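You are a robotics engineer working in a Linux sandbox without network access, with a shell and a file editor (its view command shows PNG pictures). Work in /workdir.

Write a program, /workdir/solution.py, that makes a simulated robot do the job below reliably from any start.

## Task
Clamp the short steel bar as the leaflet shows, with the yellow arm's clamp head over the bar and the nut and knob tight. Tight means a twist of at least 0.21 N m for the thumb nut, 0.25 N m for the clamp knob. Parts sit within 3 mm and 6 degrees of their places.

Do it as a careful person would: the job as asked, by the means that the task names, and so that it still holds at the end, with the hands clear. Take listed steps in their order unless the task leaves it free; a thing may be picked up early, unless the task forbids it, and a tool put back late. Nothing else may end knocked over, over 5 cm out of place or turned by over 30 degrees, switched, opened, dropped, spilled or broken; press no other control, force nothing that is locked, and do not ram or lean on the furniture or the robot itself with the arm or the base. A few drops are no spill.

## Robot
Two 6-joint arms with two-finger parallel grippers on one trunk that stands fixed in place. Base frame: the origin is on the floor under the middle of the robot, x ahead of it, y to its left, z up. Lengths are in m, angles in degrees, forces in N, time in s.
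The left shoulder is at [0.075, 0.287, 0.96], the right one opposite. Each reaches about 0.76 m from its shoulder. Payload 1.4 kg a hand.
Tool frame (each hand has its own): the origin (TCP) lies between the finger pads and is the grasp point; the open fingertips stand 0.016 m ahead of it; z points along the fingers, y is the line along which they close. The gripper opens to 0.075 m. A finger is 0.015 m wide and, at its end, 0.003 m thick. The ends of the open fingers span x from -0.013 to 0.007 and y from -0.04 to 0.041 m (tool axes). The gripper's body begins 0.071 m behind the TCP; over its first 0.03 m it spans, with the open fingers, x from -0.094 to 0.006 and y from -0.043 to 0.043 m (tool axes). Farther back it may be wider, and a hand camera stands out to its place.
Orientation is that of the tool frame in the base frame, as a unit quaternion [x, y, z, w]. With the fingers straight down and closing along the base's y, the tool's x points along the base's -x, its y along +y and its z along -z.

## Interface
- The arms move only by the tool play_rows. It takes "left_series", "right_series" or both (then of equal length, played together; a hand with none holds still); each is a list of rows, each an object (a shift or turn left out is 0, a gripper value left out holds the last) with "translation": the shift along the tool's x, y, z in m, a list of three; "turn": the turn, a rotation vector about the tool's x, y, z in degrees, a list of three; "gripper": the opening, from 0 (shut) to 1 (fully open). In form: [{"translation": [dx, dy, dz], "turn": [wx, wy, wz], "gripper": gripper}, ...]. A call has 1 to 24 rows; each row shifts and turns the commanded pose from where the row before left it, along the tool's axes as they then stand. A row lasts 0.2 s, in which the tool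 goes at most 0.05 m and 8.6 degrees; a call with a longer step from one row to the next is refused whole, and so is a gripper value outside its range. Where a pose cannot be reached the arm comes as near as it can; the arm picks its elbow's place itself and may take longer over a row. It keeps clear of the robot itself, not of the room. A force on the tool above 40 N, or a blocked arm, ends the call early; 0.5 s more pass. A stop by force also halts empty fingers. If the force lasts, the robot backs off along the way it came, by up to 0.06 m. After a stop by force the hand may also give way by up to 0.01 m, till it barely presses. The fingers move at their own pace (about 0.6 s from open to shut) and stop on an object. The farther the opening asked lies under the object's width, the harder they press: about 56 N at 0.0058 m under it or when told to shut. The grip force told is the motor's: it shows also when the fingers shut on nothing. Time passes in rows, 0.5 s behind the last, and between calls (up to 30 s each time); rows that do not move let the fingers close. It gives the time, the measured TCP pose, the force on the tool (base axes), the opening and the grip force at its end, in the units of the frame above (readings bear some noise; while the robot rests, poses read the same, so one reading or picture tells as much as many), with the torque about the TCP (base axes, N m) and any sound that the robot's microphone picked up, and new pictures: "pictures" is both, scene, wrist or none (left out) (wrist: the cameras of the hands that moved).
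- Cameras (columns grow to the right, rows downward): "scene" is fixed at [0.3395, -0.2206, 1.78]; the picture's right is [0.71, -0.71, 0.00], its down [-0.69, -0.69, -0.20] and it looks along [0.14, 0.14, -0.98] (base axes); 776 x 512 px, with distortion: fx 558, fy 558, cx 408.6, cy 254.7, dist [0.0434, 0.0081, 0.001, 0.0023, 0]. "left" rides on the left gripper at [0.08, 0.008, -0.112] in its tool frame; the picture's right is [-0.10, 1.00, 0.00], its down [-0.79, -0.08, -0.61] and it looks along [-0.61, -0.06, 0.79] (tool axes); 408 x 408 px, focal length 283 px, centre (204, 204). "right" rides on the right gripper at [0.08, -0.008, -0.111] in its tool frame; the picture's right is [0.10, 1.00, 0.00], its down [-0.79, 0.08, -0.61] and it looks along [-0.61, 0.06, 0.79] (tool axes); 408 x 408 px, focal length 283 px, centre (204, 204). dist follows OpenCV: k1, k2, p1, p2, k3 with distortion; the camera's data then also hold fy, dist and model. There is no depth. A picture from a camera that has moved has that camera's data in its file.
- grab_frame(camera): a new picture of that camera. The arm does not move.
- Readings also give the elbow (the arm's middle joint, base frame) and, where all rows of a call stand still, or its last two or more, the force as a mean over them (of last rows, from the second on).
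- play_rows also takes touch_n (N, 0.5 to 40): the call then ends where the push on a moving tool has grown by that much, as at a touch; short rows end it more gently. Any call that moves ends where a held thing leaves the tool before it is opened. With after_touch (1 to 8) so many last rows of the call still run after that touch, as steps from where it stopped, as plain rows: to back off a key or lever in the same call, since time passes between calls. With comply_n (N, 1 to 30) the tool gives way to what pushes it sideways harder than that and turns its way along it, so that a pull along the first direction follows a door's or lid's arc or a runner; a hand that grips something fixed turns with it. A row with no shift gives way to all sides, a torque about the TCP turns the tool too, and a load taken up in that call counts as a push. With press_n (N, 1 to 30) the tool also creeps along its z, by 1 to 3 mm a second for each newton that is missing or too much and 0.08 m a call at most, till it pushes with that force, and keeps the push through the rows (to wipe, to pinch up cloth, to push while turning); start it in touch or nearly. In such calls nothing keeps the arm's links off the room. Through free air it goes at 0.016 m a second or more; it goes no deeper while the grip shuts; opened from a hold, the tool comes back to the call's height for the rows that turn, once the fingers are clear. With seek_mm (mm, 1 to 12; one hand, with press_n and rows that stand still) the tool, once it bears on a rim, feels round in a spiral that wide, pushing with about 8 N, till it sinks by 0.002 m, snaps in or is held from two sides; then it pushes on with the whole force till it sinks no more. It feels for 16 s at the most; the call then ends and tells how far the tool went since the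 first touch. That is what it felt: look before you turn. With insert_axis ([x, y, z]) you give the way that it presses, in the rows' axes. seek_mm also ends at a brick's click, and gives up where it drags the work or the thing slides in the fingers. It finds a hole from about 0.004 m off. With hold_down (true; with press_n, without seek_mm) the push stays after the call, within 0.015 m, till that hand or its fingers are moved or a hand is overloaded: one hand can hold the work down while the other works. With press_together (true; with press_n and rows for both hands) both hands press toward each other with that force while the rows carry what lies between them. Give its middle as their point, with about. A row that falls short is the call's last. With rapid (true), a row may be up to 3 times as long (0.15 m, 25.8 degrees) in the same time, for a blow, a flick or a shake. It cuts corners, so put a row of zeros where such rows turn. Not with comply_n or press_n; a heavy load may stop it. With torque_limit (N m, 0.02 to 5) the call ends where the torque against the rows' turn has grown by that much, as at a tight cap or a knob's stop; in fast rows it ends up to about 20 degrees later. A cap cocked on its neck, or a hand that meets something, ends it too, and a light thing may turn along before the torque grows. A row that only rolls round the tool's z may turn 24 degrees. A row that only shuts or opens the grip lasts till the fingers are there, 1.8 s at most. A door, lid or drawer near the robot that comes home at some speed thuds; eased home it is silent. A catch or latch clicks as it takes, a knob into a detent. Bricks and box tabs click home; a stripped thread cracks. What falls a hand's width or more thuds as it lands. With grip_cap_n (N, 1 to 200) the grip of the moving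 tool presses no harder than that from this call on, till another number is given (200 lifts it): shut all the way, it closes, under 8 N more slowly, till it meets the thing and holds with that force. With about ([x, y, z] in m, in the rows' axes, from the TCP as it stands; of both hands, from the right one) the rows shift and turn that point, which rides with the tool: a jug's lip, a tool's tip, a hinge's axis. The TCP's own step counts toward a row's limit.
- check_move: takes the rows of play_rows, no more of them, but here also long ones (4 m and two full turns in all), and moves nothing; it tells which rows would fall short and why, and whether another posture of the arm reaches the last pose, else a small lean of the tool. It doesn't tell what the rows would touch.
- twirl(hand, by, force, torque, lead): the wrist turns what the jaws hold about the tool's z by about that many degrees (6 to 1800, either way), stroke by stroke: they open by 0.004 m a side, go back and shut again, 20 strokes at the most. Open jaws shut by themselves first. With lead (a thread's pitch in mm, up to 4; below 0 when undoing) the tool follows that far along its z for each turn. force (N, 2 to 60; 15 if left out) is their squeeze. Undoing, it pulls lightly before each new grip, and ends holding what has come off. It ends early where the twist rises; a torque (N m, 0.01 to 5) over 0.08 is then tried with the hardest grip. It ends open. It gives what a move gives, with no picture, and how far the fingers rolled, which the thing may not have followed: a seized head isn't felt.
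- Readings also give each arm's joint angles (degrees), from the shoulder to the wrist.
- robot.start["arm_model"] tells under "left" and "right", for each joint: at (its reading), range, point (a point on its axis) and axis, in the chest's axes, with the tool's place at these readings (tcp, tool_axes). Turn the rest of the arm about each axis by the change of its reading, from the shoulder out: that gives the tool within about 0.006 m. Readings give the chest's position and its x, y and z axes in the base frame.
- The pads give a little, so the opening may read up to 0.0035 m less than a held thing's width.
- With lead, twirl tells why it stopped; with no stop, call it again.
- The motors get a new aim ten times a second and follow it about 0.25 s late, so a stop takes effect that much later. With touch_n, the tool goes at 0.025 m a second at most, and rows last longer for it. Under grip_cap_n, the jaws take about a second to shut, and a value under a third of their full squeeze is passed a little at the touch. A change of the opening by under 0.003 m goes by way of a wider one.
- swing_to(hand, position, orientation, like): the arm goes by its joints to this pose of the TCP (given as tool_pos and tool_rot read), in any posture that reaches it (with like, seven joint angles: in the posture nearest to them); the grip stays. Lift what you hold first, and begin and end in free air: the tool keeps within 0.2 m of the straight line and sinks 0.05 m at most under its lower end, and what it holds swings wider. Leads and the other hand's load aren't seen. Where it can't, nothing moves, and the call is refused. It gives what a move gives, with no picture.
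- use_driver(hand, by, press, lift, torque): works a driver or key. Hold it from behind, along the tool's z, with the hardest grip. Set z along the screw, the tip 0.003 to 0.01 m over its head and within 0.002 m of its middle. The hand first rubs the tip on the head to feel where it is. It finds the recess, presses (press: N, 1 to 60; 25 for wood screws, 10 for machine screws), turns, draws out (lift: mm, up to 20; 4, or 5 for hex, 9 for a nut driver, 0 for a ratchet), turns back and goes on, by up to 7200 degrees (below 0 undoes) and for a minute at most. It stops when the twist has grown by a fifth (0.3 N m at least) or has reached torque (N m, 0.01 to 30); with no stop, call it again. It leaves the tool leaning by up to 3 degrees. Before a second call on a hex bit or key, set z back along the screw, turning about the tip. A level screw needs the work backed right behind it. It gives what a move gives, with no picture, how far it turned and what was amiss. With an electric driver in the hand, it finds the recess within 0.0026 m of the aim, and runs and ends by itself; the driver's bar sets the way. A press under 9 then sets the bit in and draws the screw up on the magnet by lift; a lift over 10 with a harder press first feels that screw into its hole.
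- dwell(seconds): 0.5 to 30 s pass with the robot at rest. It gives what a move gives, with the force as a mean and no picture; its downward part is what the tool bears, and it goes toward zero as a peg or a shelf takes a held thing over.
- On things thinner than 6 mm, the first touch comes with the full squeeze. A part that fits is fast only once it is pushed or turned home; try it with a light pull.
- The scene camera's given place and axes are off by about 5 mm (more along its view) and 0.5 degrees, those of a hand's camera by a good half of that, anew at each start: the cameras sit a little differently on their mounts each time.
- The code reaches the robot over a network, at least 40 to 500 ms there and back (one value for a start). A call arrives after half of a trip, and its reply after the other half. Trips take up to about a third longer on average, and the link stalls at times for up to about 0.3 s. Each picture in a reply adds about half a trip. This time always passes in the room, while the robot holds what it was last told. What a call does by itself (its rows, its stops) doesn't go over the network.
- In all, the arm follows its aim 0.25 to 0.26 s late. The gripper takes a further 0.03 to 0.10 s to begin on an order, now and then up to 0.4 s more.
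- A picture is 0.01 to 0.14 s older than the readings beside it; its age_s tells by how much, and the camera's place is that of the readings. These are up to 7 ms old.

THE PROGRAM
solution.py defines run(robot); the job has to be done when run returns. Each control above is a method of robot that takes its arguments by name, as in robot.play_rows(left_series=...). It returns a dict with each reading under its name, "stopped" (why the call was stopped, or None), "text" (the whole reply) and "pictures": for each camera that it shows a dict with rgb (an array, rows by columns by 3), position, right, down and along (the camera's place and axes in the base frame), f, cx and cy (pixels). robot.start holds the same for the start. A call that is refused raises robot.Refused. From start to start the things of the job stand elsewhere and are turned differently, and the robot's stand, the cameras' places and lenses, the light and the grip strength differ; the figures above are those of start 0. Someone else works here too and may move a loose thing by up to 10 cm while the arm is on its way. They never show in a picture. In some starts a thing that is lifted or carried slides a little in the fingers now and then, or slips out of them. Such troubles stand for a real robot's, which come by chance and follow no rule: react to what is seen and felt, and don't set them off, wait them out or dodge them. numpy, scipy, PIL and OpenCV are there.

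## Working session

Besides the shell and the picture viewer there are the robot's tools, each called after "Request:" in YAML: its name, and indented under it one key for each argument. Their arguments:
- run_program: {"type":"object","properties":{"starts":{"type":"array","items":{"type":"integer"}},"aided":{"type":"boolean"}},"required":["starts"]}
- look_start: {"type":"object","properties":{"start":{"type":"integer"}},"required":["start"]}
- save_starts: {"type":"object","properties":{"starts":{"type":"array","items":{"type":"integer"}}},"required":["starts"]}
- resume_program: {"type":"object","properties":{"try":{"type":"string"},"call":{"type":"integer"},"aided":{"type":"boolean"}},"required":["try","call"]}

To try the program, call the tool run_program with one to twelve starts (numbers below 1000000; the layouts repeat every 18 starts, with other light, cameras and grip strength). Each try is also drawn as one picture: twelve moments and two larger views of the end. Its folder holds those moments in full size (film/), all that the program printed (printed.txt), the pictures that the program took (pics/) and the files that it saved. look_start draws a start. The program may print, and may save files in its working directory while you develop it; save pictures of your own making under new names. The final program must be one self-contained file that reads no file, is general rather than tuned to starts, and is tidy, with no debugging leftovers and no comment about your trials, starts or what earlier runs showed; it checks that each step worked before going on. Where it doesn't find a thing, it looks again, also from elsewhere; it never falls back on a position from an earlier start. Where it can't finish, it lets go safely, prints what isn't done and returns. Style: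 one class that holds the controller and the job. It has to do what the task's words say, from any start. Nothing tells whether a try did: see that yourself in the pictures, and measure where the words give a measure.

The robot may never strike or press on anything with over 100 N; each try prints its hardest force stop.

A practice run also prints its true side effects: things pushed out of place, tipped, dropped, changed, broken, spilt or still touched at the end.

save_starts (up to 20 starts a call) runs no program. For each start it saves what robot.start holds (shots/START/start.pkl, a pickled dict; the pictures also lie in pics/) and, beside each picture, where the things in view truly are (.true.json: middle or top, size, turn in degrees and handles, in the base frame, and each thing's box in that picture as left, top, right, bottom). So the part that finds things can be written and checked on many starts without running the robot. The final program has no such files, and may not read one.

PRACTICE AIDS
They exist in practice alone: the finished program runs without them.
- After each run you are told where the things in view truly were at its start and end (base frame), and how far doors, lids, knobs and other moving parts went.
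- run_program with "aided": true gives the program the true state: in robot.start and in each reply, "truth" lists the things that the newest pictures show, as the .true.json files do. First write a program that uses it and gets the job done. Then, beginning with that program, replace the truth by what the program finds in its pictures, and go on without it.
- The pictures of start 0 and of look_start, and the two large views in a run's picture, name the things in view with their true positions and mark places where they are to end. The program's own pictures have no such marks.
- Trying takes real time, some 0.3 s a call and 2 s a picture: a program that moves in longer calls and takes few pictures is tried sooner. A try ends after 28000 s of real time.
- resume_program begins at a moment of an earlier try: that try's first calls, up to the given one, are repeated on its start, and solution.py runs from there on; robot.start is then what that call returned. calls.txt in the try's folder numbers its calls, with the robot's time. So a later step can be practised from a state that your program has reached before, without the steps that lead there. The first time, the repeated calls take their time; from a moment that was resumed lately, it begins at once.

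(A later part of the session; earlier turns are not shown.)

```bash
cd /workdir; cat src/b_shapes.py src/d_arm.py
```

```text
# ---------------------------------------------------------------- what the things look like
# The fixture's frame lies on the table under the clamp head's working place: x along the bridge, y toward it.
# A part's frame lies in the middle of its underside.

COLOURS = {"": (70, 85, 64), "plate": (95, 88, 73), "red": (138, 38, 20), "yellow": (175, 150, 8),
           "white": (175, 160, 135), "dark": (42, 40, 36), "steel": (140, 135, 113), "wood": (122, 88, 50),
           "blue": (30, 60, 100), "orange": (185, 70, 20), "brass": (150, 110, 30), "cherry": (170, 43, 26),
           "hand": (45, 43, 40), "finger": (55, 52, 48), "hole": (0, 0, 0)}
PLATE_TOP, PARKED, PIN_HOLE, DOWEL, STUD = 12, -131, 115.2, -78, -110
HANDLE = (0, 55, 92)
STOP_TOP, CRADLE = 38, 7.7


def fixture_solids():
    solids = [box((-190, 90), (-135, 135), (0, PLATE_TOP), "plate", 4),
              box((-142.6, -57.7), (-115.3, -95.4), (11, 12.1), "dark"),
              turned([(3.5, 11), (3.5, 25), (2.5, 26)], "steel", (0, DOWEL), facets=16),
              turned([(3.85, 11), (3.85, 46), (2.85, 47)], "steel", (0, STUD), facets=16),
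              box((-190, 90), (100.1, 130.3), (78.6, 104), "red", 4), disc(4.5, 104, "hole", (0, PIN_HOLE))]
    solids += [box(xs, (100.1, 130.3), (11, 79.6), "red", 4) for xs in ((-190, -160.3), (60.3, 90))]
    for x, y in lattice((-172.5, 72.5), (-117.5, 70)):
        solids += [turned([(8.3, 11), (8.3, 13)], "white", (x, y), facets=16),
                   solid([(x + 6.7 * np.cos(a), y + 6.7 * np.sin(a), z)
                          for a in np.radians(np.arange(40, 400, 60)) for z in (12, 17.6)], "dark")]
    for side in (-1, 1):
        solids.append(box((24.3 * side, 27.9 * side), (99.9, 130.5), (79.6, 104.2), "white"))
        for y in (-38, 38):
            solids += [box((23.15 * side, 27.8 * side), (y - 17.7, y + 17.7), (11, 16.4), "plate"),
                       box((-27.8, 27.8), (y + 13.15 * side, y + 17.7 * side), (11, 16.4), "plate")]
    return solids


def carriage_solids(x=0):
    return [box((x - 23.9, x + 23.9), (91.5, 139), (71, 116.2), "yellow"), disc(4.5, 116.2, "hole", (x, PIN_HOLE)),
            box((x - 11.4, x + 11.4), (10, 100), (79.5, 101.4), "yellow"),
            turned([(19.8, 72.8), (19.8, 104.5)], "yellow", (x, 0), facets=32),
            turned([(11.85, 103.5), (11.85, 115.3), (10.35, 116.8)], "steel", (x, 0)), disc(8.4, 116.8, "hole", (x, 0))]


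def finger_solids(opening, colour, pad=0):
    """Both fingers in the tool's frame, made thicker all round by `pad`."""
    levels = [(16.3 + pad, -6, 5.3, 3), (-13.3, -27.7, 7.6, 6.6), (-49.9, -45, 11.6, 17.7), (-70, -60, 14, 24)]
    return [solid([(x, side * (opening / 2 + y), z) for z, back, front, thick in pair
                   for x in (back - pad, front + pad) for y in (-pad, thick + pad)], colour, 2 + 50 * pad)
            for side in (-1, 1) for pair in zip(levels, levels[1:])]


FIXTURE, CARRIAGE = fixture_solids(), carriage_solids()
BENCH = [box((-2000, 2000), (-2000, 2000), (-100, 0), "", 2000)]
TRUNK = [box((-300, x), ys, (791, z), "hand", 2000)
         for x, ys, z in ((155, (-419, 419), 859), (100, (245, 335), 1020), (100, (-335, -245), 1020))]
HAND = [box((-100, 115), (-70, 70), (-260, 20), "", 2000)]
STAGING = [(-75, -65), (-135, -75), (-165, -55), (-245, -110), (-330, -50), (145, -85), (145, 60)]
PALM = [box((-100, 14), (-75, 75), (-105, -63), "hand", 200)]
PAD = np.array([-1.5, 0, 8])
LEANS = range(-180, 180, 5)


def hand_balls(opening):
    """Balls (x, y, z, radius) that take in a hand with its camera and wrist, in the tool's frame."""
    fingers = [(x, side * (opening / 2 + thick / 2), z, radius)
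               for z, back, front, thick, radius in ((15, -4.5, 4, 3, 2), (8, -10, 4.5, 4, 3), (0, -15, 4, 5, 4),
                                                     (-12, -23, 4, 7, 6), (-25, -28, 4, 11, 9), (-40, -33, 3, 15, 13))
               for x in np.linspace(back, front, 3) for side in (-1, 1)]
    fingers += [(x, side * (opening / 2 + 11), -57, 14) for x in range(-78, 6, 20) for side in (-1, 1)]
    palm = [(*p, 18) for p in lattice(range(-80, 0, 24), (-28, 0, 28), (-80,))]
    stalk = [(x, 0, -120, 13) for x in (15, 40, 62)] + [(87, y, -120, 15) for y in (-7, 7)]
    wrist = [(-44, 0, z, radius) for z, radius in ((-115, 36), (-150, 44), (-190, 48), (-235, 48))]
    return np.array(fingers + palm + stalk + wrist)


def grip(point, closing, lean, width):
    """A way to hold a part: the pads at a point, closing level along a heading, the fingers leaning from upright."""
    tool = pose(Z * (closing - 90), point) @ pose(Y * (180 - lean)) @ pose(at=-PAD)
    return Record(tool=tool, lean=lean, width=width, point=np.array(point, float))


def kind(colour, weight, solids, rests, styles, spin=None, reversible=False):
    """A kind of part: the ways it can lie on a level face, and the ways to hold it.

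    It looks the same after a half turn, after any turn about its axis `spin`, and upside down if it is reversible."""
    corners = np.vstack([s.corners for s in solids])
    low, high = corners.min(0), corners.max(0)
    middle = pose(at=(low + high) / 2)
    turns = [pose(), pose(Z * 180)] if spin is None else [pose(spin * angle) for angle in range(0, 360, 10)]
    turns = np.array([middle @ turn @ pose(X * flip) @ inv(middle) for flip in (0, 180)[:1 + reversible] for turn in turns])
    rests = [shift(z=-carry(pose(turn), corners)[:, 2].min()) @ pose(turn) for turn in rests]
    grips = [grip(point, closing, lean, width) for point, closing, width in styles for lean in LEANS]
    return Record(colour=colour, weight=weight, solids=solids, turns=turns, rests=rests, grips=grips, corners=corners,
                  tools=turns @ np.reshape([g.tool for g in grips], (-1, 1, 4, 4)), middle=middle[:3, 3], size=high - low,
                  coloured=[s for s in solids if s.colour == colour], round=spin is Z, contrast=0.5 if colour == "steel" else 1)


def part_kinds():
    vee = [solid([(side * x, y, z) for y in (-12.2, 12.2)
                  for x, z in ((0, 0.5), (22.2, 0.5), (22.2, 29.9), (17.6, 29.9), (0, 12.3))], "blue", 2) for side in (-1, 1)]
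    stop = [box((-14, 14), (-32, 32), (0, 26), "orange", 2)] + [disc(4.9, z, "hole", (0, y)) for y in (-16, 16) for z in (0.25, 26)]
    nut = [turned([(13.7, 4.2), (13.7, 15)], "brass"), turned([(8.6, 0), (8.6, 4.5)], "brass"),
           disc(4.4, 15, "hole"), disc(4.6, 0.25, "hole")]
    bar = [turned([(11.7, -60), (12.7, -59), (12.7, 59), (11.7, 60)], "steel", (0, 12.5), lying=True)]
    pin = [turned([(9.8, 30), (10.8, 31), (10.8, 48), (8.8, 50)], "cherry"),
           turned([(2.9, 0), (3.9, 1.5), (3.9, 31)], "steel", facets=16)]
    ram = [turned([(6, 0), (7, 1), (7, 71), (6, 72)], "steel", facets=16)]
    knob = [turned([(20, 0), (20, 20)], "dark", facets=32), turned([(18.8, 19), (18.8, 27.3)], "dark", facets=32),
            disc(12.5, 0.25, "hole")]
    upright, side, end, over = 0 * X, X * 90, Y * 90, X * 180
    return {"vee block": kind("blue", 1.8, vee, [upright, side, end, over],
                              [((0, 0, 18), 0, 45), ((0, 0, 13), 0, 45), ((14, 0, 18), 90, 25), ((-14, 0, 18), 90, 25)]),
            "end stop": kind("orange", 2.0, stop, [upright, side, end],
                             [((0, 0, 15), 0, 28), ((0, 16, 17), 0, 28), ((0, -16, 17), 0, 28), ((0, 0, 17), 90, 64)],
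                             reversible=True),
            "thumb nut": kind("brass", 0.6, nut, [upright, side, over], [((0, 0, z), 0, 27) for z in (11.5, 15, 3.5)], Z),
            "steel bar": kind("steel", 4.5, bar, [upright], [((0, 0, 12.5), 0, 25)], Y, reversible=True),
            "index pin": kind("cherry", 0.3, pin, [side, X * 77, over], [((0, 0, z), 0, 22) for z in (43, 37)], Z),
            "ram": kind("steel", 0.8, ram, [side, upright], [((0, y, 66), 0, 14) for y in (0, 4)], Z, reversible=True),
            "clamp knob": kind("dark", 0.6, knob, [upright, side, over], [((0, 0, z), 0, 40) for z in (14, 24)], Z),
            "holder": kind("wood", 0, [box((-50, 50), (-16, 16), (0, 32), "wood")], [upright], [])}


def restings(kind, rests, point, step):
    """The poses of a part that lies in one of some ways over a point of a level face, its heading in steps."""
    for rest in rests:
        upright = abs(rest[2, 2]) > 0.9
        for yaw in [0] if kind.round and upright else range(0, 180 if upright else 360, step):
            where = pose(Z * yaw) @ rest
            yield shift(*(point - carry(where, kind.middle))[:2], point[2]) @ where
# ---------------------------------------------------------------- an arm's geometry

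AXES = np.array([Z, Y, Y, Y, X, Z])
LINKS = np.array([(20, 0, 0), (0, 0, 264), (0, 0, 252.25), (0, 0, 73.7), (0, 0, 0), (44, 0, 166.4)])
SPINS = [np.pad(np.cross(np.eye(3), axis), (0, 1)) for axis in AXES]
REACHES = [pose(at=link) for link in LINKS]
SOFTNESS = np.degrees(1 / np.array([80, 80, 80, 14, 11, 10]))  # degrees that a joint gives for each N m
FRICTION = np.array([0.25, 0.9, 0.7, 0.6, 0.4, 0.35])  # degrees that a moving joint trails its aim
RANGES = np.array([(-140, 140), (-85, 115), (0, 158), (-72, 99), (-85, 85), (-115, 115)])


def frames(angles):
    """From the shoulder: the frame of each joint and, last, that of the tool; also for a stack of postures."""
    turn = np.radians(np.asarray(angles, float).T)[..., None, None]
    chain = [np.broadcast_to(np.eye(4), turn.shape[1:-2] + (4, 4))]
    for spin, link, angle in zip(SPINS, REACHES, turn):
        chain.append(chain[-1] @ (np.eye(4) + np.sin(angle) * spin + (1 - np.cos(angle)) * (spin @ spin)) @ link)
    return np.array(chain)


def angles_for(T):
    """The joint angles for tool poses given from the shoulder; a pose out of reach gives a straight elbow."""
    x, z = T[..., :3, 0], T[..., :3, 2]
    wrist = T[..., :3, 3] - T[..., :3, :3] @ LINKS[5]
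    swing = np.arctan2(wrist[..., 1], wrist[..., 0])
    out = np.stack([np.cos(swing), np.sin(swing), 0 * swing], -1)
    pitch = np.arctan2((z * out).sum(-1), z[..., 2]) % (2 * np.pi)
    upper, fore, short = LINKS[1:4, 2]
    r = (wrist * out).sum(-1) - LINKS[0, 0] - short * np.sin(pitch)
    h = wrist[..., 2] - short * np.cos(pitch)
    elbow = np.arccos(np.clip((r * r + h * h - upper ** 2 - fore ** 2) / (2 * upper * fore), -1, 1))
    lift = np.arctan2(r, h) - np.arctan2(fore * np.sin(elbow), upper + fore * np.cos(elbow))
    unrolled = np.cos(pitch)[..., None] * out - np.sin(pitch)[..., None] * Z
    return np.degrees(np.stack([swing, lift, elbow, pitch - lift - elbow, np.arcsin(np.cross(z, out)[..., 2]),
                                np.arctan2((np.cross(unrolled, x) * z).sum(-1), (unrolled * x).sum(-1))], -1))


def off_body(tools):
    """How far tool poses, as the robot reads them, are from those that it refuses for meeting its own body."""
    balls = hand_balls(75)
    return (room(carry(tools, balls[:, :3]), [(TRUNK, np.eye(4))]) - balls[:, 3]).min(-1)


def jacobian(chain):
    """The twist of the tool for a degree of each joint."""
    tool = inv(chain[-1])
    return np.array([adjoint(tool @ joint)[:, :3] @ axis for joint, axis in zip(chain, AXES)]).T


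def leverage(chain, force, torque=0 * Z):
    """The torque on each joint, in N m, of a force and a torque at the tool, both in the shoulder's axes."""
    axes, arms = np.einsum("nij,nj->ni", chain[:6, :3, :3], AXES), (chain[6, :3, 3] - chain[:6, :3, 3]) / 1000
    return (axes * (np.cross(arms, force) + torque)).sum(1)


def cheapest_way(costs, first, last):
    """The cost and the levels of the best way through a table of stations by levels, from one level to another."""
    levels = np.arange(costs.shape[1])
    climbs = np.abs(levels - levels[:, None])
    steps = np.where(climbs > 2, np.inf, 10.0 * climbs ** 2)
    total, ending = (np.array([row[min(k, end):max(k, end) + 1].sum() for k in levels])
                     for row, end in ((costs[0], first), (costs[-1], last)))
    choices = []
    for row in costs[1:]:
        choices.append((total + steps).argmin(1))
        total = (total + steps).min(1) + row
    total += ending - costs[-1]
    way = [total.argmin()]
    for choice in reversed(choices):
        way.append(choice[way[-1]])
    return total.min(), way[::-1]


def rows_between(A, B):
    """As few rows as will take the tool from one pose to another."""
    whole = twist_between(A, B)
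    count = 1 + int(max(norm(whole[:3]) / 8.4, norm(whole[3:]) / 49))
    poses = [twisted(A, whole * i / count) for i in range(count + 1)]
    twists = [twist_between(*pair) for pair in zip(poses, poses[1:])]
    return [{"turn": twist[:3].tolist(), "translation": (twist[3:] / 1000).tolist()} for twist in twists]
```

```bash
cd /workdir; for n in 304 305 306 308 309; do echo "=== $n"; grep -E "FORCED|IDENT|Trouble|>rake |<rake_plan|<plan|left the tool|>search|>put_back" runs/043_start$n/out.txt | sed 's/^ *//' | cut -c1-170 | tail -32; done
```

```text
=== 304
<plan move(right lean45 w64 cost6.1 to<0.0 -94.0 12.0 y0 t0> direct) 14.3s
>search end stop @41
<plan move(right lean-40 w64 cost7.6 to<0.0 -94.0 12.0 y180 t0> direct) 12.4s
#49 play_rows  <-13.0 -89.1 92.4 y-174 t51> F [0.4 0.3 0.5] w0.0 stopped in row 6 (right hand): the held thing left the tool; the commanded pose is now the measured one s
>search end stop @52
IDENT end stop <11.4 -89.1 27.6 y55 t85> up95 true [ -5. -94.  37.] y-163 t6 err [  4.    1.1 -10.6]
<plan move(right lean65 w64 cost9.4 to<145.0 -88.0 2.4 y90 t10> relay) 13.8s
>search end stop @78
IDENT end stop <141.7 -106.9 14.0 y88 t90> up90 true [142. -93.  14.] y88 t90 err [ 0.2 -0.9  0. ]
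<plan move(right lean-40 w64 cost6.1 to<0.0 -94.0 12.0 y180 t0> direct) 13.5s
>put_back right @138
>search end stop @157
<plan move(right lean55 w64 cost8.6 to<-328.5 -50.0 1.2 y180 t5> relay) 12.1s
>search end stop @182
<plan move(right lean-5 w28 cost0.6 to<0.0 -94.0 12.0 y180 t0> direct) 0.2s
#189 play_rows  <-328.8 -35.8 71.6 y-90 t5> F [ 0.2 -0.3 -0.1] w0.0 stopped in row 6 (right hand): the held thing left the tool; the commanded pose is now the measured on
>search end stop @192
IDENT end stop <-327.2 -51.6 0.0 y1 t0> up0 true [-325.  -50.   13.] y-179 t0 err [-2.2 -1.6  0.1]
<plan move(right lean10 w64 cost2.7 to<0.0 -94.0 12.0 y0 t0> direct) 0.2s
>search thumb nut @223
<plan move(right lean-25 w27 cost4.1 to<0.0 -110.0 45.4 y-170 t0> direct) 0.5s
>search thumb nut @225
<plan move(right lean25 w27 cost4.3 to<0.0 -110.0 45.4 y130 t0> direct) 0.6s
FORCED TUMBLE thumb nut <259.7 113.7 50.8 y140 t1>
>search thumb nut @240
IDENT thumb nut <256.4 110.5 0.0 y-0 t0> up0 true [255. 110.   8.] y27 t0 err [ 1.4  0.5 -0.5]
<plan move(right lean25 w27 cost5.4 to<0.0 -110.0 45.4 y130 t0> direct) 10.1s
FORCED TUMBLE thumb nut <273.3 113.5 65.4 y110 t50>
>search thumb nut @256
IDENT thumb nut <361.3 279.5 15.1 y-0 t0> up180 true [347. 267.   7.] y-162 t180 err [14.3 12.5  0.6]
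>rake thumb nut @256
Trouble no hand can take the thumb nut to its place
=== 305
IDENT thumb nut <371.0 -62.5 13.8 y37 t90> up90 true [369.9 -68.5  13. ] y38 t90 err [ 5.6 -0.   0.8]
>rake thumb nut @150
<rake_plan rake(right cost54.4 way[-23.  -19.3  -0. ] <384.0 -61.4 38.3 y172 t59>) 7.9s
>search thumb nut @172
IDENT thumb nut <361.5 -70.5 13.8 y38 t90> up90 true [360.7 -76.2  13. ] y38 t90 err [ 5.5 -0.2  0.8]
>rake thumb nut @178
<rake_plan rake(right cost53.7 way[-19.3 -23.   -0. ] <373.7 -67.4 38.9 y-104 t56>) 8.6s
>search thumb nut @189
IDENT thumb nut <347.0 -79.9 13.8 y43 t90> up90 true [349.4 -87.6  13. ] y42 t90 err [2.7 2.2 0.8]
>rake thumb nut @194
<rake_plan rake(right cost54.1 way[-26. -15.  -0.] <363.0 -79.1 38.9 y-150 t56>) 9.6s
>search thumb nut @205
IDENT thumb nut <336.8 -92.0 13.8 y41 t90> up90 true [336.  -96.8  13. ] y42 t90 err [ 5.8 -1.   0.8]
>rake thumb nut @210
<rake_plan rake(right cost53.3 way[ -5.2 -29.5  -0. ] <343.5 -87.5 38.9 y-74 t56>) 13.4s
>search thumb nut @221
IDENT thumb nut <329.9 -106.3 13.8 y41 t90> up90 true [ 332.4 -113.    13. ] y40 t90 err [2.4 1.1 0.8]
>rake thumb nut @226
<rake_plan rake(right cost52.8 way[-29.5  -5.2  -0. ] <348.9 -109.5 40.2 y148 t50>) 14.5s
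>search thumb nut @236
IDENT thumb nut <313.9 -109.9 13.8 y41 t90> up90 true [ 316.9 -115.8   13. ] y40 t90 err [1.9 0.3 0.8]
>rake thumb nut @240
<rake_plan rake(right cost6.0 way[-41.8 -49.8  -0. ] <327.6 -105.0 41.3 y-130 t44>) 16.7s
>search thumb nut @242
IDENT thumb nut <313.8 -109.8 13.8 y41 t90> up90 true [ 316.9 -115.8   13. ] y40 t90 err [1.8 0.4 0.8]
>rake thumb nut @247
<rake_plan rake(right cost6.0 way[-49.8 -41.8  -0. ] <330.4 -105.7 42.8 y-38 t35>) 16.9s
>search thumb nut @255
IDENT thumb nut <269.3 -153.6 13.8 y40 t90> up90 true [ 270.2 -156.9   13. ] y41 t90 err [ 3.9 -2.5  0.8]
<plan move(right lean70 w27 cost9.8 to<0.0 -110.0 45.4 y-150 t0> direct) 11.9s
FORCED TUMBLE thumb nut <268.0 -151.6 60.1 y41 t90>
Trouble the thumb nut is not in its place
=== 306
>search index pin @21
<plan move(right lean45 w22 cost5.4 to<0.9 115.2 86.2 y170 t0> direct) 0.2s
FORCED DROP index pin <114.9 -6.5 42.7 y127 t3>
>search index pin @34
IDENT index pin <167.6 22.8 10.9 y150 t90> up90 true [145.1  -4.8  57. ] y2 t0 err [ 34.9  49.4 -46.1]
<plan move(right lean130 w22 cost13.9 to<-165.0 -79.4 15.6 y180 t77> relay) 11.5s
>search index pin @40
IDENT index pin <191.7 114.6 10.9 y-106 t90> up90 true [167.  118.9  11. ] y76 t90 err [ 0.6  2.5 -0.1]
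>rake index pin @44
<rake_plan rake(right cost55.9 way[-15. -26.  -0.] <172.3 127.0 33.1 y-175 t56>) 5.0s
>search index pin @63
IDENT index pin <169.5 87.7 10.9 y-111 t90> up90 true [145.8  94.9  11. ] y70 t90 err [ 0.3  1.7 -0.1]
>rake index pin @67
<rake_plan rake(right cost53.1 way[-10.3 -28.2  -0. ] <149.4 105.6 34.3 y-110 t50>) 6.3s
>search index pin @81
IDENT index pin <145.7 56.7 10.9 y-127 t90> up90 true [126.   70.8  11. ] y54 t90 err [-0.2  0.9 -0.1]
>rake index pin @85
<rake_plan rake(right cost52.9 way[ -0. -30.  -0.] <125.7 91.8 33.1 y-64 t56>) 4.3s
>search index pin @98
IDENT index pin <144.3 33.3 10.9 y-126 t90> up90 true [123.9  47.5  11. ] y54 t90 err [ 0.2  0.6 -0.1]
>rake index pin @102
Trouble no hand can take the index pin to its place
=== 308
<plan move(right lean35 w45 cost3.6 to<0.0 38.0 12.0 y180 t0> direct) 0.2s
>search vee block @29
<plan move(left lean-20 w45 cost11.3 to<-135.0 -75.0 11.5 y0 t0> relay) 4.6s
>search vee block @37
<plan move(right lean-15 w45 cost14.0 to<-75.0 -65.0 11.5 y90 t0> relay) 5.0s
>search vee block @59
<plan move(right lean10 w45 cost1.8 to<0.0 -38.0 12.0 y180 t0> direct) 0.2s
>search steel bar @91
<plan move(right lean-155 w25 cost1.5 to<-0.0 -2.0 55.4 y180 t0> direct) 0.2s
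>search steel bar @103
IDENT steel bar <-246.6 5.2 7.7 y-0 t0> up0 true [-245.3    5.1   20. ] y0 t10 err [-1.3  0.1  0.2]
<plan move(left lean175 w25 cost2.8 to<-2.2 -2.0 55.2 y0 t10> direct) 0.1s
FORCED DROP steel bar <2.0 6.1 80.1 y-0 t12>
>search steel bar @124
IDENT steel bar <-109.5 -179.3 7.7 y90 t0> up0 true [ 0.8  0.8 43. ] y-180 t1 err [-110.3 -180.1  -22.8]
<plan move(right lean20 w25 cost1.8 to<0.0 -2.0 30.4 y180 t0> direct) 0.2s
>search steel bar @140
IDENT steel bar <170.2 -70.1 7.7 y122 t0> up0 true [ 0.8  0.8 43. ] y-180 t1 err [169.4 -70.9 -22.8]
<plan move(right lean20 w25 cost1.5 to<0.0 -2.0 30.4 y180 t0> direct) 0.1s
>search steel bar @147
IDENT steel bar <-161.8 290.1 0.3 y94 t0> up0 true [ 0.8  0.8 43. ] y-180 t1 err [-162.6  289.3  -30.2]
<plan move(left lean-160 w25 cost35.4 to<-2.2 -2.0 55.2 y180 t10> direct) 2.0s
>search steel bar @173
IDENT steel bar <43.4 12.3 13.0 y9 t1> up1 true [ 0.8  0.8 43. ] y-180 t1 err [ 42.6  11.4 -17.5]
<plan move(right lean-155 w25 cost2.1 to<-0.0 -2.0 55.4 y180 t0> direct) 0.1s
>search steel bar @182
IDENT steel bar <18.3 9.1 11.3 y2 t3> up3 true [ 0.8  0.8 43. ] y-180 t1 err [ 17.3   8.8 -19.3]
<plan move(right lean-160 w25 cost6.7 to<-2.2 -2.0 55.2 y180 t10> direct) 0.1s
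>search steel bar @209
IDENT steel bar <22.4 9.4 6.1 y-2 t2> up2 true [ 0.1  1.5 42. ] y-180 t11 err [ 22.6   8.1 -23.4]
>rake steel bar @214
Trouble no hand can take the steel bar to its place
=== 309
>search vee block @4
<plan move(left lean20 w45 cost4.3 to<0.0 38.0 12.0 y180 t0> direct) 0.2s
>search vee block @32
<plan move(left lean10 w45 cost2.6 to<0.0 -38.0 12.0 y180 t0> direct) 0.2s
>search steel bar @59
<plan move(left lean5 w25 cost1.3 to<2.2 -2.0 30.6 y180 t10> direct) 0.2s
FORCED DROP steel bar <-206.8 1.7 60.9 y-180 t2>
>search steel bar @72
IDENT steel bar <-153.0 -186.6 7.7 y90 t0> up0 true [-634.9   12.8   12. ] y179 t169 err [ 481.8 -199.4    8.2]
<plan move(left lean5 w25 cost1.2 to<2.2 -2.0 30.6 y180 t10> direct) 0.3s
>search steel bar @88
IDENT steel bar <-56.9 -186.3 7.7 y90 t0> up0 true [-634.9   12.8   12. ] y179 t169 err [ 578.  -199.1    8.2]
<plan move(left lean10 w25 cost1.1 to<2.2 -2.0 30.6 y180 t10> direct) 0.2s
>search steel bar @99
IDENT steel bar <-53.7 -186.5 7.7 y90 t0> up0 true [-634.9   12.8   12. ] y179 t169 err [ 581.2 -199.3    8.2]
<plan move(left lean-145 w25 cost4.2 to<-0.0 -2.0 55.4 y180 t0> direct) 0.2s
>search steel bar @109
IDENT steel bar <-129.4 -238.6 0.3 y0 t0> up0 true [-634.9   12.8   12. ] y179 t169 err [ 505.4 -251.5    0.8]
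<plan move(left lean0 w25 cost2.1 to<2.2 -2.0 30.6 y180 t10> direct) 0.2s
>search steel bar @116
IDENT steel bar <-59.2 -186.2 7.7 y90 t0> up0 true [-634.9   12.8   12. ] y179 t169 err [ 575.6 -199.1    8.2]
<plan move(left lean-15 w25 cost4.9 to<0.0 -2.0 30.4 y0 t0> direct) 0.2s
>search steel bar @140
IDENT steel bar <152.0 99.7 7.7 y147 t0> up0 true [-634.9   12.8   12. ] y179 t169 err [786.9  86.8   8.2]
>rake steel bar @141
Trouble no hand can take the steel bar to its place
```

```bash
cd /workdir; for d in runs/03[0-9]_* runs/04*; do [ -f $d/out.txt ] || continue; n=$(grep -c ">pick" $d/out.txt); s=$(grep -B30 "left the tool" $d/out.txt | grep -E ">pick|left the tool" | awk '/>pick/{p=$2" "$3} /left the tool/{printf "%s@%s,%s,%s; ", p,$3,$4,$5}'); f=$(grep -c FORCED $d/out.txt); echo "$(basename $d) picks $n forced $f : $s"; done
```

```text
030_start13 picks 0 forced 0 : 
031_start0 picks 6 forced 0 : 
031_start6 picks 5 forced 0 : 
031_start7 picks 10 forced 0 : 
031_start8 picks 4 forced 0 : 
032_start0 picks 7 forced 0 : 
032_start6 picks 6 forced 0 : 
032_start7 picks 5 forced 0 : 
032_start8 picks 12 forced 0 : 
033_start2 picks 4 forced 0 : vee block@<3.4,-41.4,66.5; 
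033_start3 picks 7 forced 0 : vee block@<-242.7,-88.9,71.3; 
033_start4 picks 12 forced 0 : end stop@<-382.6,76.9,73.1; 
033_start8 picks 13 forced 0 : 
034_start1 picks 12 forced 0 : end stop@<-386.0,-48.9,74.1; 
034_start10 picks 8 forced 0 : 
034_start14 picks 9 forced 0 : 
034_start2 picks 10 forced 0 : 
034_start3 picks 8 forced 0 : 
034_start9 picks 10 forced 0 : 
035_start1 picks 0 forced 0 : 
035_start13 picks 1 forced 0 : 
035_start4 picks 2 forced 0 : 
036_start1 picks 0 forced 0 : 
036_start19 picks 0 forced 0 : 
036_start4 picks 1 forced 0 : 
037_start1 picks 0 forced 0 : 
037_start13 picks 0 forced 0 : 
037_start19 picks 0 forced 0 : 
037_start4 picks 0 forced 0 : 
038_start11 picks 14 forced 0 : 
038_start12 picks 15 forced 0 : 
038_start16 picks 3 forced 1 : 
038_start5 picks 9 forced 2 : vee block@<-211.2,40.3,179.2; 
039_start0 picks 9 forced 0 : clamp knob@<219.7,-55.1,181.3; 
039_start1 picks 11 forced 0 : 
039_start11 picks 9 forced 0 : 
039_start12 picks 10 forced 0 : 
039_start4 picks 13 forced 0 : end stop@<-373.3,44.5,252.9; 
039_start5 picks 19 forced 0 : vee block@<-60.8,-13.8,148.8; clamp knob@<123.6,-97.7,179.4; 
041_start115 picks 0 forced 0 : 
041_start200 picks 0 forced 0 : 
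041_start201 picks 0 forced 0 : 
041_start202 picks 0 forced 0 : 
041_start203 picks 0 forced 0 : 
041_start204 picks 0 forced 0 : 
041_start205 picks 0 forced 0 : 
041_start206 picks 0 forced 0 : 
041_start207 picks 0 forced 0 : 
041_start208 picks 0 forced 0 : 
041_start209 picks 0 forced 0 : 
041_start210 picks 0 forced 0 : 
042_start300 picks 8 forced 3 : 
042_start301 picks 13 forced 3 : 
042_start302 picks 11 forced 3 : vee block@<137.2,-80.7,66.0; vee block@<-344.9,-119.8,73.1; 
042_start303 picks 0 forced 0 : 
042_start304 picks 0 forced 0 : 
042_start305 picks 0 forced 0 : 
042_start306 picks 0 forced 0 : 
042_start307 picks 0 forced 0 : 
042_start308 picks 0 forced 0 : 
042_start309 picks 0 forced 0 : 
042_start310 picks 0 forced 0 : 
042_start311 picks 0 forced 0 : 
043_start303 picks 4 forced 2 : 
043_start304 picks 11 forced 2 : end stop@<0.0,-79.3,77.5; end stop@<-13.0,-89.1,92.4; end stop@<-328.8,-35.8,71.6; 
043_start305 picks 4 forced 2 : 
043_start306 picks 2 forced 1 : 
043_start307 picks 1 forced 0 : 
043_start308 picks 11 forced 1 : 
043_start309 picks 8 forced 1 : 
043_start310 picks 4 forced 2 : clamp knob@<110.6,64.7,72.5; 
043_start311 picks 3 forced 2 : 
```

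```bash
cd /workdir; cat src/a_geom.py src/c_fit.py
```

```text
"""Builds the bar clamp as its leaflet shows.

Lengths are in mm and angles in degrees.  A pose is a 4 x 4 matrix; a twist is a small turn followed
by a small shift, six numbers in the axes of the pose that it changes.
"""
from contextlib import suppress
from functools import partial
from itertools import takewhile
from types import SimpleNamespace as Record

import cv2
import numpy as np
from numpy.linalg import inv, norm
from scipy.ndimage import gaussian_filter1d
from scipy.optimize import least_squares
from scipy.spatial import ConvexHull
from scipy.spatial.transform import Rotation

X, Y, Z = np.eye(3)


# ---------------------------------------------------------------- poses

def pose(turn=(0, 0, 0), at=(0, 0, 0)):
    """A pose from a rotation (matrix or vector) and a place."""
    T = np.eye(4)
    T[:3, :3] = turn if np.ndim(turn) == 2 else cv2.Rodrigues(np.radians(np.array(turn, float)))[0]
    T[:3, 3] = at
    return T


def shift(x=0.0, y=0.0, z=0.0):
    return pose(at=(x, y, z))


def twisted(T, twist):
    return T @ pose(twist[:3], twist[3:])


def twist_between(A, B):
    D = inv(A) @ B
    return np.r_[Rotation.from_matrix(D[:3, :3]).as_rotvec(degrees=True), D[:3, 3]]


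def carry(T, points):
    """Points given in the frame T, or in each of a stack of frames."""
    turned_points = np.asarray(points, float) @ np.swapaxes(T[..., :3, :3], -1, -2)
    return turned_points + (T[:3, 3] if T.ndim == 2 else T[..., None, :3, 3])


def adjoint(T):
    """Takes twists in the axes of T to the axes that T is given in."""
    R = T[:3, :3]
    return np.block([[R, np.zeros((3, 3))], [np.radians(np.cross(T[:3, 3], R.T).T), R]])


def spread(turn, move, about=np.eye(4)):
    """The covariance of a twist that scatters so much in the axes of the pose `about`."""
    A = adjoint(about)
    return A @ np.diag(np.r_[np.ones(3) * turn, np.ones(3) * move] ** 2) @ A.T


def heading(vector):
    return np.degrees(np.arctan2(vector[1], vector[0]))


def wrapped(angle, period=360):
    return (angle + period / 2) % period - period / 2


def about(axis, angle):
    """A clockwise turn round the upright axis of a pose."""
    return axis @ pose(Z * -angle) @ inv(axis)


def lattice(*axes):
    return np.stack(np.meshgrid(*axes, indexing="ij"), -1).reshape(-1, len(axes)).astype(float)


# ---------------------------------------------------------------- convex solids

def solid(corners, colour, step=3.0):
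    """The hull of some corners, with its faces and with points along its edges."""
    corners = np.asarray(corners, float)
    hull = ConvexHull(corners)
    _, first, face = np.unique(hull.equations.round(4) + 0.0, axis=0, return_index=True, return_inverse=True)
    face = face.ravel()
    points, tangents, sides = [], [], []
    for i, (triangle, neighbours) in enumerate(zip(hull.simplices, hull.neighbors)):
        for k, j in enumerate(neighbours):
            if face[i] < face[j]:
                a, b = corners[np.delete(triangle, k)]
                n = max(1, round(norm(b - a) / step))
                points += [a + (b - a) * (m + 0.5) / n for m in range(n)]
                tangents += [(b - a) / norm(b - a)] * n
                sides += [(face[i], face[j])] * n
    planes, sides = hull.equations[first], np.array(sides)
    middle = (corners.min(0) + corners.max(0)) / 2
    return Record(corners=corners, colour=colour, planes=planes, middle=middle, half=corners.max(0) - middle,
                  radius=norm(corners - middle, axis=1).max(), points=np.array(points),
                  tangents=np.array(tangents), sides=sides,
                  sharp=(planes[sides[:, 0], :3] * planes[sides[:, 1], :3]).sum(1) < 0.85)


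def box(xs, ys, zs, colour, step=3.0):
    return solid(lattice(xs, ys, zs), colour, step)


def turned(profile, colour, at=(0, 0), lying=False, facets=24):
    """A round solid from (radius, height) pairs, upright or lying along y."""
    angle = np.arange(facets) * 2 * np.pi / facets
    corners = np.vstack([np.c_[at[0] + 1.005 * r * np.cos(angle), at[1] + 1.005 * r * np.sin(angle),
                               np.full(facets, h)] for r, h in profile])
    return solid(corners[:, [0, 2, 1]] if lying else corners, colour, 2.5)


def disc(radius, height, colour, at=(0, 0)):
    """A flat round mark, as the mouth of a hole."""
    return turned([(radius, height - 0.3), (radius, height + 0.05)], colour, at, facets=16)


def cast(bodies, rays):
    """Follows rays from the camera into (solids, pose) pairs: depth, colour and normal of the first hit."""
    depth = np.full(len(rays), np.inf)
    colours = np.full(len(rays), "", object)
    normals = np.zeros((len(rays), 3))
    length = norm(rays, axis=1)
    for solids, T in bodies:
        eye, local = inv(T)[:3, 3], rays @ T[:3, :3]
        for s in solids:
            to = s.middle - eye
            near = np.flatnonzero(to @ to - (np.maximum(local @ to, 0) / length) ** 2 < s.radius ** 2)
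            if len(near):
                slope = local[near] @ s.planes[:, :3].T + 1e-12
                reach = -(s.planes[:, :3] @ eye + s.planes[:, 3]) / slope
                entries = np.where(slope < 0, reach, -np.inf)
                entry = entries.max(1)
                hit = (entry < np.where(slope > 0, reach, np.inf).min(1)) & (entry > 1) & (entry < depth[near])
                depth[near[hit]], colours[near[hit]] = entry[hit], s.colour
                normals[near[hit]] = s.planes[entries[hit].argmax(1), :3] @ T[:3, :3].T
    return depth, colours, normals


def room(points, bodies):
    """How far points lie outside the boxes round the solids of (solids, pose) pairs; 90 at the most."""
    flat, least = np.float32(points.reshape(-1, 3).T.copy()), np.full(points.size // 3, 90, np.float32)
    for solids, T in bodies if points.size else []:
        back = np.float32(inv(T))
        local = back[:3, :3] @ flat + back[:3, 3:]
        for s in solids:
            middle, half = np.float32(s.middle)[:, None], np.float32(s.half)[:, None]
            beyond = np.abs(local - middle) - half
            most = beyond.max(0)
            near = np.flatnonzero(most < least)
            outside = np.maximum(beyond.take(near, 1), 0)
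            least[near] = np.minimum(least[near], np.sqrt((outside * outside).sum(0)) + np.minimum(most[near], 0))
    return least.reshape(points.shape[:-1])


# ---------------------------------------------------------------- fitting shapes to pictures

EDGE_NOISE = 1.0  # pixels
SIZE_NOISE = 0.2  # mm that a body may look larger or smaller than it is, and so nearer or farther


def view_of(picture):
    """A picture with its lens distortion taken out, and the camera's pose as the robot tells it."""
    f, centre = picture["f"], np.array([picture["cx"], picture["cy"]]) - 0.5
    rgb = np.ascontiguousarray(picture["rgb"])
    if "dist" in picture:
        lens = np.array([[f, 0, centre[0]], [0, picture["fy"], centre[1]], [0, 0, 1]])
        plain = np.array([[f, 0, centre[0]], [0, f, centre[1]], [0, 0, 1]])
        rgb = cv2.undistort(rgb, lens, np.array(picture["dist"], float), None, plain)
    axes = Rotation.from_matrix(np.c_[picture["right"], picture["down"], picture["along"]]).as_matrix()
    return Record(rgb=cv2.GaussianBlur(rgb.astype(np.float32), (0, 0), 0.6), f=f, centre=centre,
                  size=np.array(rgb.shape[1::-1]), told=pose(axes, 1000 * np.array(picture["position"])))


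def project(view, points):
    return points[..., :2] / np.maximum(points[..., 2:], 1) * view.f + view.centre


def rays_through(view, pixels):
    return np.c_[(pixels - view.centre) / view.f, np.ones(len(pixels))]


def within(view, pixels, margin=0):
    return ((pixels >= margin) & (pixels <= view.size - 1 - margin)).all(-1)


def sample(image, pixels):
    pixels = pixels.astype(np.float32)
    return cv2.remap(image, pixels[..., 0], pixels[..., 1], cv2.INTER_LINEAR, borderMode=cv2.BORDER_REPLICATE)


def tone(rgb):
    """Log colour as brightness, red against green, and blue against both."""
    return np.log(rgb + 12) @ np.array([[0.5, 1.2, -0.5], [0.6, -1.2, -0.5], [0.2, 0.0, 1.0]], np.float32)


def flow(view, T, points):
    """Pixels of a body's points, and how they move with a twist of the body."""
    c = carry(T, points)
    lens = np.zeros((len(c), 2, 3))
    lens[:, 0, 0] = lens[:, 1, 1] = view.f / c[:, 2]
    lens[:, :, 2] = -view.f * c[:, :2] / c[:, 2:] ** 2
    along = lens @ T[:3, :3]
    return project(view, c), np.concatenate([np.radians(np.cross(points[:, None], along)), along], 2)


def outline(view, solids, T, others, up):
    """The edge points of a body that a camera can see, with the step of colour to expect at each."""
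    eye = inv(T)[:3, 3]
    keep = []
    for s in solids:
        facing = (s.planes[:, :3] @ eye + s.planes[:, 3] > 0)[s.sides]
        keep.append((facing[:, 0] != facing[:, 1]) | (s.sharp & facing[:, 0]))
    index = np.flatnonzero(np.concatenate(keep))
    points, tangents = (np.vstack([getattr(s, k) for s in solids])[index] for k in ("points", "tangents"))
    c = carry(T, points)
    pixels = project(view, c)
    along = project(view, carry(T, points + tangents)) - pixels
    ok = np.flatnonzero((c[:, 2] > 20) & within(view, pixels, 4) & (norm(along, axis=1) * c[:, 2] > 0.2 * view.f))
    index, points, c, pixels, along = index[ok], points[ok], c[ok], pixels[ok], along[ok]
    across = along[:, ::-1] * (1, -1) / norm(along, axis=1)[:, None]
    probes = np.vstack([pixels + k * across for k in (0, -1, 1, -3, 3)])
    depth, colours, normals = cast([(solids, T)] + others, rays_through(view, probes))
    colours, light = colours.reshape(5, -1), (normals @ up).reshape(5, -1)
    light[colours == ""] = 1
    shades = np.array([COLOURS[k] for k in colours[1:3].ravel()]).reshape(2, -1, 3) * (0.55 + 0.45 * light[1:3, :, None])
    shades = tone(np.where((colours[1:3] == "hole")[..., None], 0.35 * shades[::-1], shades))
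    step = shades[1] - shades[0]
    step[(colours[1] == colours[2]) | (colours[1:3] == "hole").any(0), 1:] = 0
    normals = normals.reshape(5, -1, 3)
    grazing = ((normals[1:3] * c).sum(2) > -0.4 * norm(c, axis=1)) & (colours[1:3] != "")
    unsure = (norm(step, axis=1) < 0.2) | (grazing | np.isin(colours[1:3], ("steel", "finger"))).any(0)
    step[norm(step, axis=1) < 0.2] = X
    ok = ((depth[:len(c)] > c[:, 2] - 0.8) & ~(colours == "hand").any(0)
          & ((colours[1] != colours[2]) | ((normals[1] * normals[2]).sum(1) < 0.8)))
    return Record(index=index[ok], points=points[ok], across=across[ok], unsure=unsure[ok],
                  step=step[ok], colours=colours[1:3, ok],
                  weight=np.minimum(1, norm(along[ok], axis=1) * 0.75))


def likeness(steps, expected, unsure):
    """From 0 to 1: how well steps of colour that are seen agree with those expected."""
    size = norm(steps, axis=-1)
    trust = np.where(norm(expected[..., 1:], axis=-1, keepdims=True) > 0.15, np.float32([0.25, 1, 1]), np.float32([1, 0.5, 0.5]))
    steps, expected = steps * trust, expected * trust
    cosine = (steps * expected).sum(-1) / (norm(steps, axis=-1) * norm(expected, axis=-1) + 1e-6)
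    cosine = np.where(unsure, np.maximum(np.maximum(cosine, -0.85 * cosine), 0.7), np.maximum(cosine, 0.3))
    return cosine ** 3 * size ** 2 / (size ** 2 + 0.12 ** 2)


def edges_near(view, edge, pixels, reach):
    """Looks across each edge point for steps in the picture: their offsets and their likeness."""
    offsets = np.arange(-reach - 2, reach + 2.01, 0.5)
    line = pixels[:, None] + offsets[:, None] * edge.across[:, None]
    beside = edge.across[:, None, ::-1] * (1, -1)
    profile = sum(sample(view.rgb, line + k * beside) for k in (-1.2, 0, 1.2)) / 3
    slope = norm(profile[:, 4:] - profile[:, :-4], axis=2)
    before, peak, after = slope[:, :-2], slope[:, 1:-1], slope[:, 2:]
    tones = tone(profile)
    score = likeness(tones[:, 6:] - tones[:, :-6], edge.step[:, None], edge.unsure[:, None])
    score *= (peak > before) & (peak >= after)
    found = offsets[3:-3] + 0.25 * np.clip((after - before) / (2 * peak - before - after + 1e-9), -1, 1)
    best = np.argsort(-score, 1)[:, :max(2, int(reach // 2))]
    return np.take_along_axis(found, best, 1), np.take_along_axis(score, best, 1)


def refine(view, edge, T, prior, firmness, widths):
    """Draws a body's edges onto those in the picture, looking less and less widely."""
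    for width in widths:
        pixels, motion = flow(view, T, edge.points)
        J = np.einsum("ni,nij->nj", edge.across, motion)
        found, score = edges_near(view, edge, pixels, np.ceil(2.5 * width))
        off, twist = twist_between(prior, T), np.zeros(6)
        away = edge.points.mean(0) - inv(T)[:3, 3]
        depth = np.r_[0, 0, 0, away] * SIZE_NOISE / norm(edge.points.std(0))
        for _ in range(4):
            miss = found - (J @ twist)[:, None]
            belief = score * np.exp(-0.5 * (miss / width) ** 2)
            total = belief.sum(1)
            aim = (belief * found).sum(1) / (total + 1e-9)
            weight = edge.weight * total / (total + 0.25)
            info = (J.T * weight) @ J / (EDGE_NOISE * max(1, width)) ** 2
            pull = (J.T * weight) @ aim / (EDGE_NOISE * max(1, width)) ** 2
            blur = np.eye(6) - np.outer(info @ depth, depth) / (1 + depth @ info @ depth)
            info, pull = blur @ info, blur @ pull
            twist = np.linalg.solve(info + firmness, pull - firmness @ off)
        T = twisted(T, twist)
    off = off + twist
    matched = edge.weight @ belief.max(1)
    return Record(pose=T, info=info, matched=matched, share=matched / edge.weight.sum(), edge=edge,
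                  merit=matched - off @ firmness @ off, aim=aim - J @ twist, weight=weight)


def likely_poses(view, edge, T, covariance, count):
    """Tries many poses round T against a blurred chart of the picture's edges and gives the best few."""
    pick = np.unique(np.linspace(0, len(edge.points) - 1, 300).astype(int))
    pixels, motion = flow(view, T, edge.points[pick])
    tones = cv2.resize(tone(view.rgb), None, fx=0.5, fy=0.5, interpolation=cv2.INTER_AREA)
    low = np.maximum((pixels.min(0) / 2 - 40).astype(int), 0)
    high = (pixels.max(0) / 2 + 40).astype(int)
    slopes = [cv2.Sobel(tones[low[1]:high[1], low[0]:high[0]], -1, *d, ksize=1) for d in ((1, 0), (0, 1))]
    sector = np.round(np.arctan2(edge.across[pick, 1], edge.across[pick, 0]) / (np.pi / 6))
    trend = np.sign(edge.step[pick]) * (np.abs(edge.step[pick]) > (0.35, 0.18, 0.3))
    _, first, kind = np.unique(np.c_[sector % 12, trend, edge.unsure[pick]], axis=0, return_index=True,
                               return_inverse=True)
    charts = []
    for k in pick[first]:
        cos, sin = edge.across[k].tolist()
        steps, side = cos * slopes[0] + sin * slopes[1], cos * slopes[1] - sin * slopes[0]
        power = (steps ** 2).sum(2)
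        chart = likeness(steps, edge.step[k].astype(np.float32), edge.unsure[k]) \
            * (power / (power + (side ** 2).sum(2) + 1e-6)) ** 3
        chart = cv2.GaussianBlur(cv2.dilate(chart.astype(np.float32), np.ones((3, 3))), (0, 0), 1.0)
        charts.append(np.pad(chart - cv2.blur(chart, (15, 15)) * 0.7, 1))
    charts, firmness = np.array(charts), inv(covariance)

    def merit(twists):
        at = ((pixels + np.einsum("nij,kj->kni", motion, twists, optimize=True)) / 2 - low + 1.25).astype(int)
        at = np.clip(at, 0, np.array(charts.shape[:0:-1]) - 1)
        return charts[kind.ravel(), at[..., 1], at[..., 0]] @ edge.weight[pick] \
            - 0.3 * ((twists @ firmness) * twists).sum(1)

    draw, root = np.random.default_rng(0), np.linalg.cholesky(covariance)
    twists = 1.3 * draw.standard_normal((4000, 6)) @ root.T
    grain = np.linalg.cholesky(inv(firmness + np.einsum("nij,nik->jk", motion, motion) / len(pick) / 3 ** 2))
    twists = twists[np.argsort(-merit(twists))[:40]]
    for scale in (1, 0.8, 0.6, 0.4):
        tries = twists[:, None] + scale * draw.standard_normal((40, 30, 6)) @ grain.T
        tries[:, 0] = twists
        twists = tries[np.arange(40), merit(tries.reshape(-1, 6)).reshape(40, 30).argmax(1)]
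    chosen = []
    for twist in twists[np.argsort(-merit(twists))]:
        if len(chosen) < count and all(norm(motion @ (twist - other), axis=1).mean() > 3 for other in chosen):
            chosen.append(twist)
    return [twisted(T, twist) for twist in chosen]


def fit(view, solids, prior, covariance, others, up, search=0):
    """The pose of a body in the camera's axes, near a prior one; None if too little of it is in view."""
    edge, firmness = outline(view, solids, prior, others, up), inv(covariance)
    if len(edge.points) < 8:
        return None
    starts = [prior] + (likely_poses(view, edge, prior, covariance, search) if search else [])
    best = max((refine(view, edge, T, prior, firmness, (4, 2.5, 1.5, 1)) for T in starts), key=lambda r: r.merit)
    edge = outline(view, solids, best.pose, others, up)
    if len(edge.points) < 8:
        return None
    return refine(view, edge, best.pose, prior, firmness, (2, 1.2, 0.8))


# ---------------------------------------------------------------- telling things by colour

# Ranges of red against green and of blue against both.  They overlap, since gloss washes each paint toward grey.
HUES = {"table": (-0.6, -0.125, -0.35, 0.2), "grey": (-0.125, 0.3, -0.35, 0.25), "blue": (-2, 0, 0.2, 2),
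        "red": (0.6, 3, -1.2, 0), "cherry": (0.6, 3, -2, 0), "orange": (0.46, 1.2, -3, -0.25),
        "yellow": (-0.2, 0.5, -4, -0.9), "brass": (-0.05, 0.6, -1.5, -0.72), "wood": (0.02, 0.55, -0.8, -0.28)}


def colour_masks(view):
    """Which pixels show which colour; the grey of the gripper at the picture's lower edge sets the balance."""
    tones = tone(view.rgb)
    red, blue = np.moveaxis(tones[..., 1:] - np.median(tones[-40:, 130:-130, 1:], axis=(0, 1)), 2, 0)
    masks = {name: (a < red) & (red <= b) & (c < blue) & (blue <= d) for name, (a, b, c, d) in HUES.items()}
    ground = np.median(tones[..., 0][masks["table"]]) if masks["table"].sum() > 500 else np.median(tones[..., 0])
    masks["dark"] = (masks["grey"] | masks["table"]) & (tones[..., 0] < ground - 0.7)
    masks["bright"] = masks["grey"] & (tones[..., 0] > ground + 0.6)
    masks["steel"] = masks["grey"]
    return masks


def silhouette(view, bodies, grow=0):
    """The pixels that (solids, pose) pairs cover."""
    mask = np.zeros(view.size[::-1], np.uint8)
    for solids, T in bodies:
        for s in solids:
            corners = carry(T, s.points if len(s.points) > 24 else s.corners)
            if (corners[:, 2] > 10).sum() > 2:
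                pixels = np.clip(project(view, corners[corners[:, 2] > 10]), -5000, 5000)
                cv2.fillConvexPoly(mask, cv2.convexHull(pixels.round().astype(np.int32)), 1)
    return cv2.dilate(mask, np.ones((2 * grow + 1,) * 2, np.uint8)) > 0


def on_level(view, camera, pixels, height):
    """Where the rays through pixels meet a level plane; far away for those that rise."""
    rays = rays_through(view, pixels) @ camera[:3, :3].T
    return camera[:3, 3] + rays * ((height - camera[2, 3]) / np.minimum(rays[:, 2:], -1e-3))


def guess_fixture(view, masks, camera):
    """The level pose that lays the red bridge, the yellow arm and the grey plate best on their colours, and how well."""
    rows, columns = np.nonzero(masks["red"])
    seeds = np.unique((on_level(view, camera, np.c_[columns, rows], 95)[:, :2] / 10).round(), axis=0) * 10
    seeds = seeds[norm(seeds - camera[:2, 3], axis=1) < 700]
    if not len(seeds):
        return 0, None
    seeds = seeds[::1 + len(seeds) // 200]
    marks = [("red", 2, lattice(np.r_[-175, -90:90:25], (PIN_HOLE,), (92,))),
             ("red", -1, lattice(range(-175, 90, 40), (PIN_HOLE - 60, PIN_HOLE + 50), (104,))),
             ("yellow", 3, lattice((PARKED,), range(0, 130, 20), (92,))),
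             ("grey", 0.5, lattice(range(-170, 90, 60), (-120, -70, -20), (PLATE_TOP,))),
             ("table", 0.5, lattice((-215, 115), range(-120, 90, 50), (0,)))]
    turns = np.array([pose(Z * yaw) @ shift(-x, -PIN_HOLE) for yaw in range(0, 360, 5) for x in (-70, 40)])
    poses = np.repeat(turns[None], len(seeds), 0)
    poses[..., :2, 3] += seeds[:, None]
    poses, score = poses.reshape(-1, 4, 4), 0
    for colour, weight, points in marks:
        chart = cv2.GaussianBlur(np.pad(masks[colour].astype(np.float32), 1), (0, 0), 2.5)
        pixels = np.clip(project(view, carry(inv(camera) @ poses, points)) + 1.5, 0, view.size + 1).astype(int)
        score = score + weight * (chart[pixels[..., 1], pixels[..., 0]] * within(view, pixels - 1)).sum(1)
    return score.max(), poses[score.argmax()]
```

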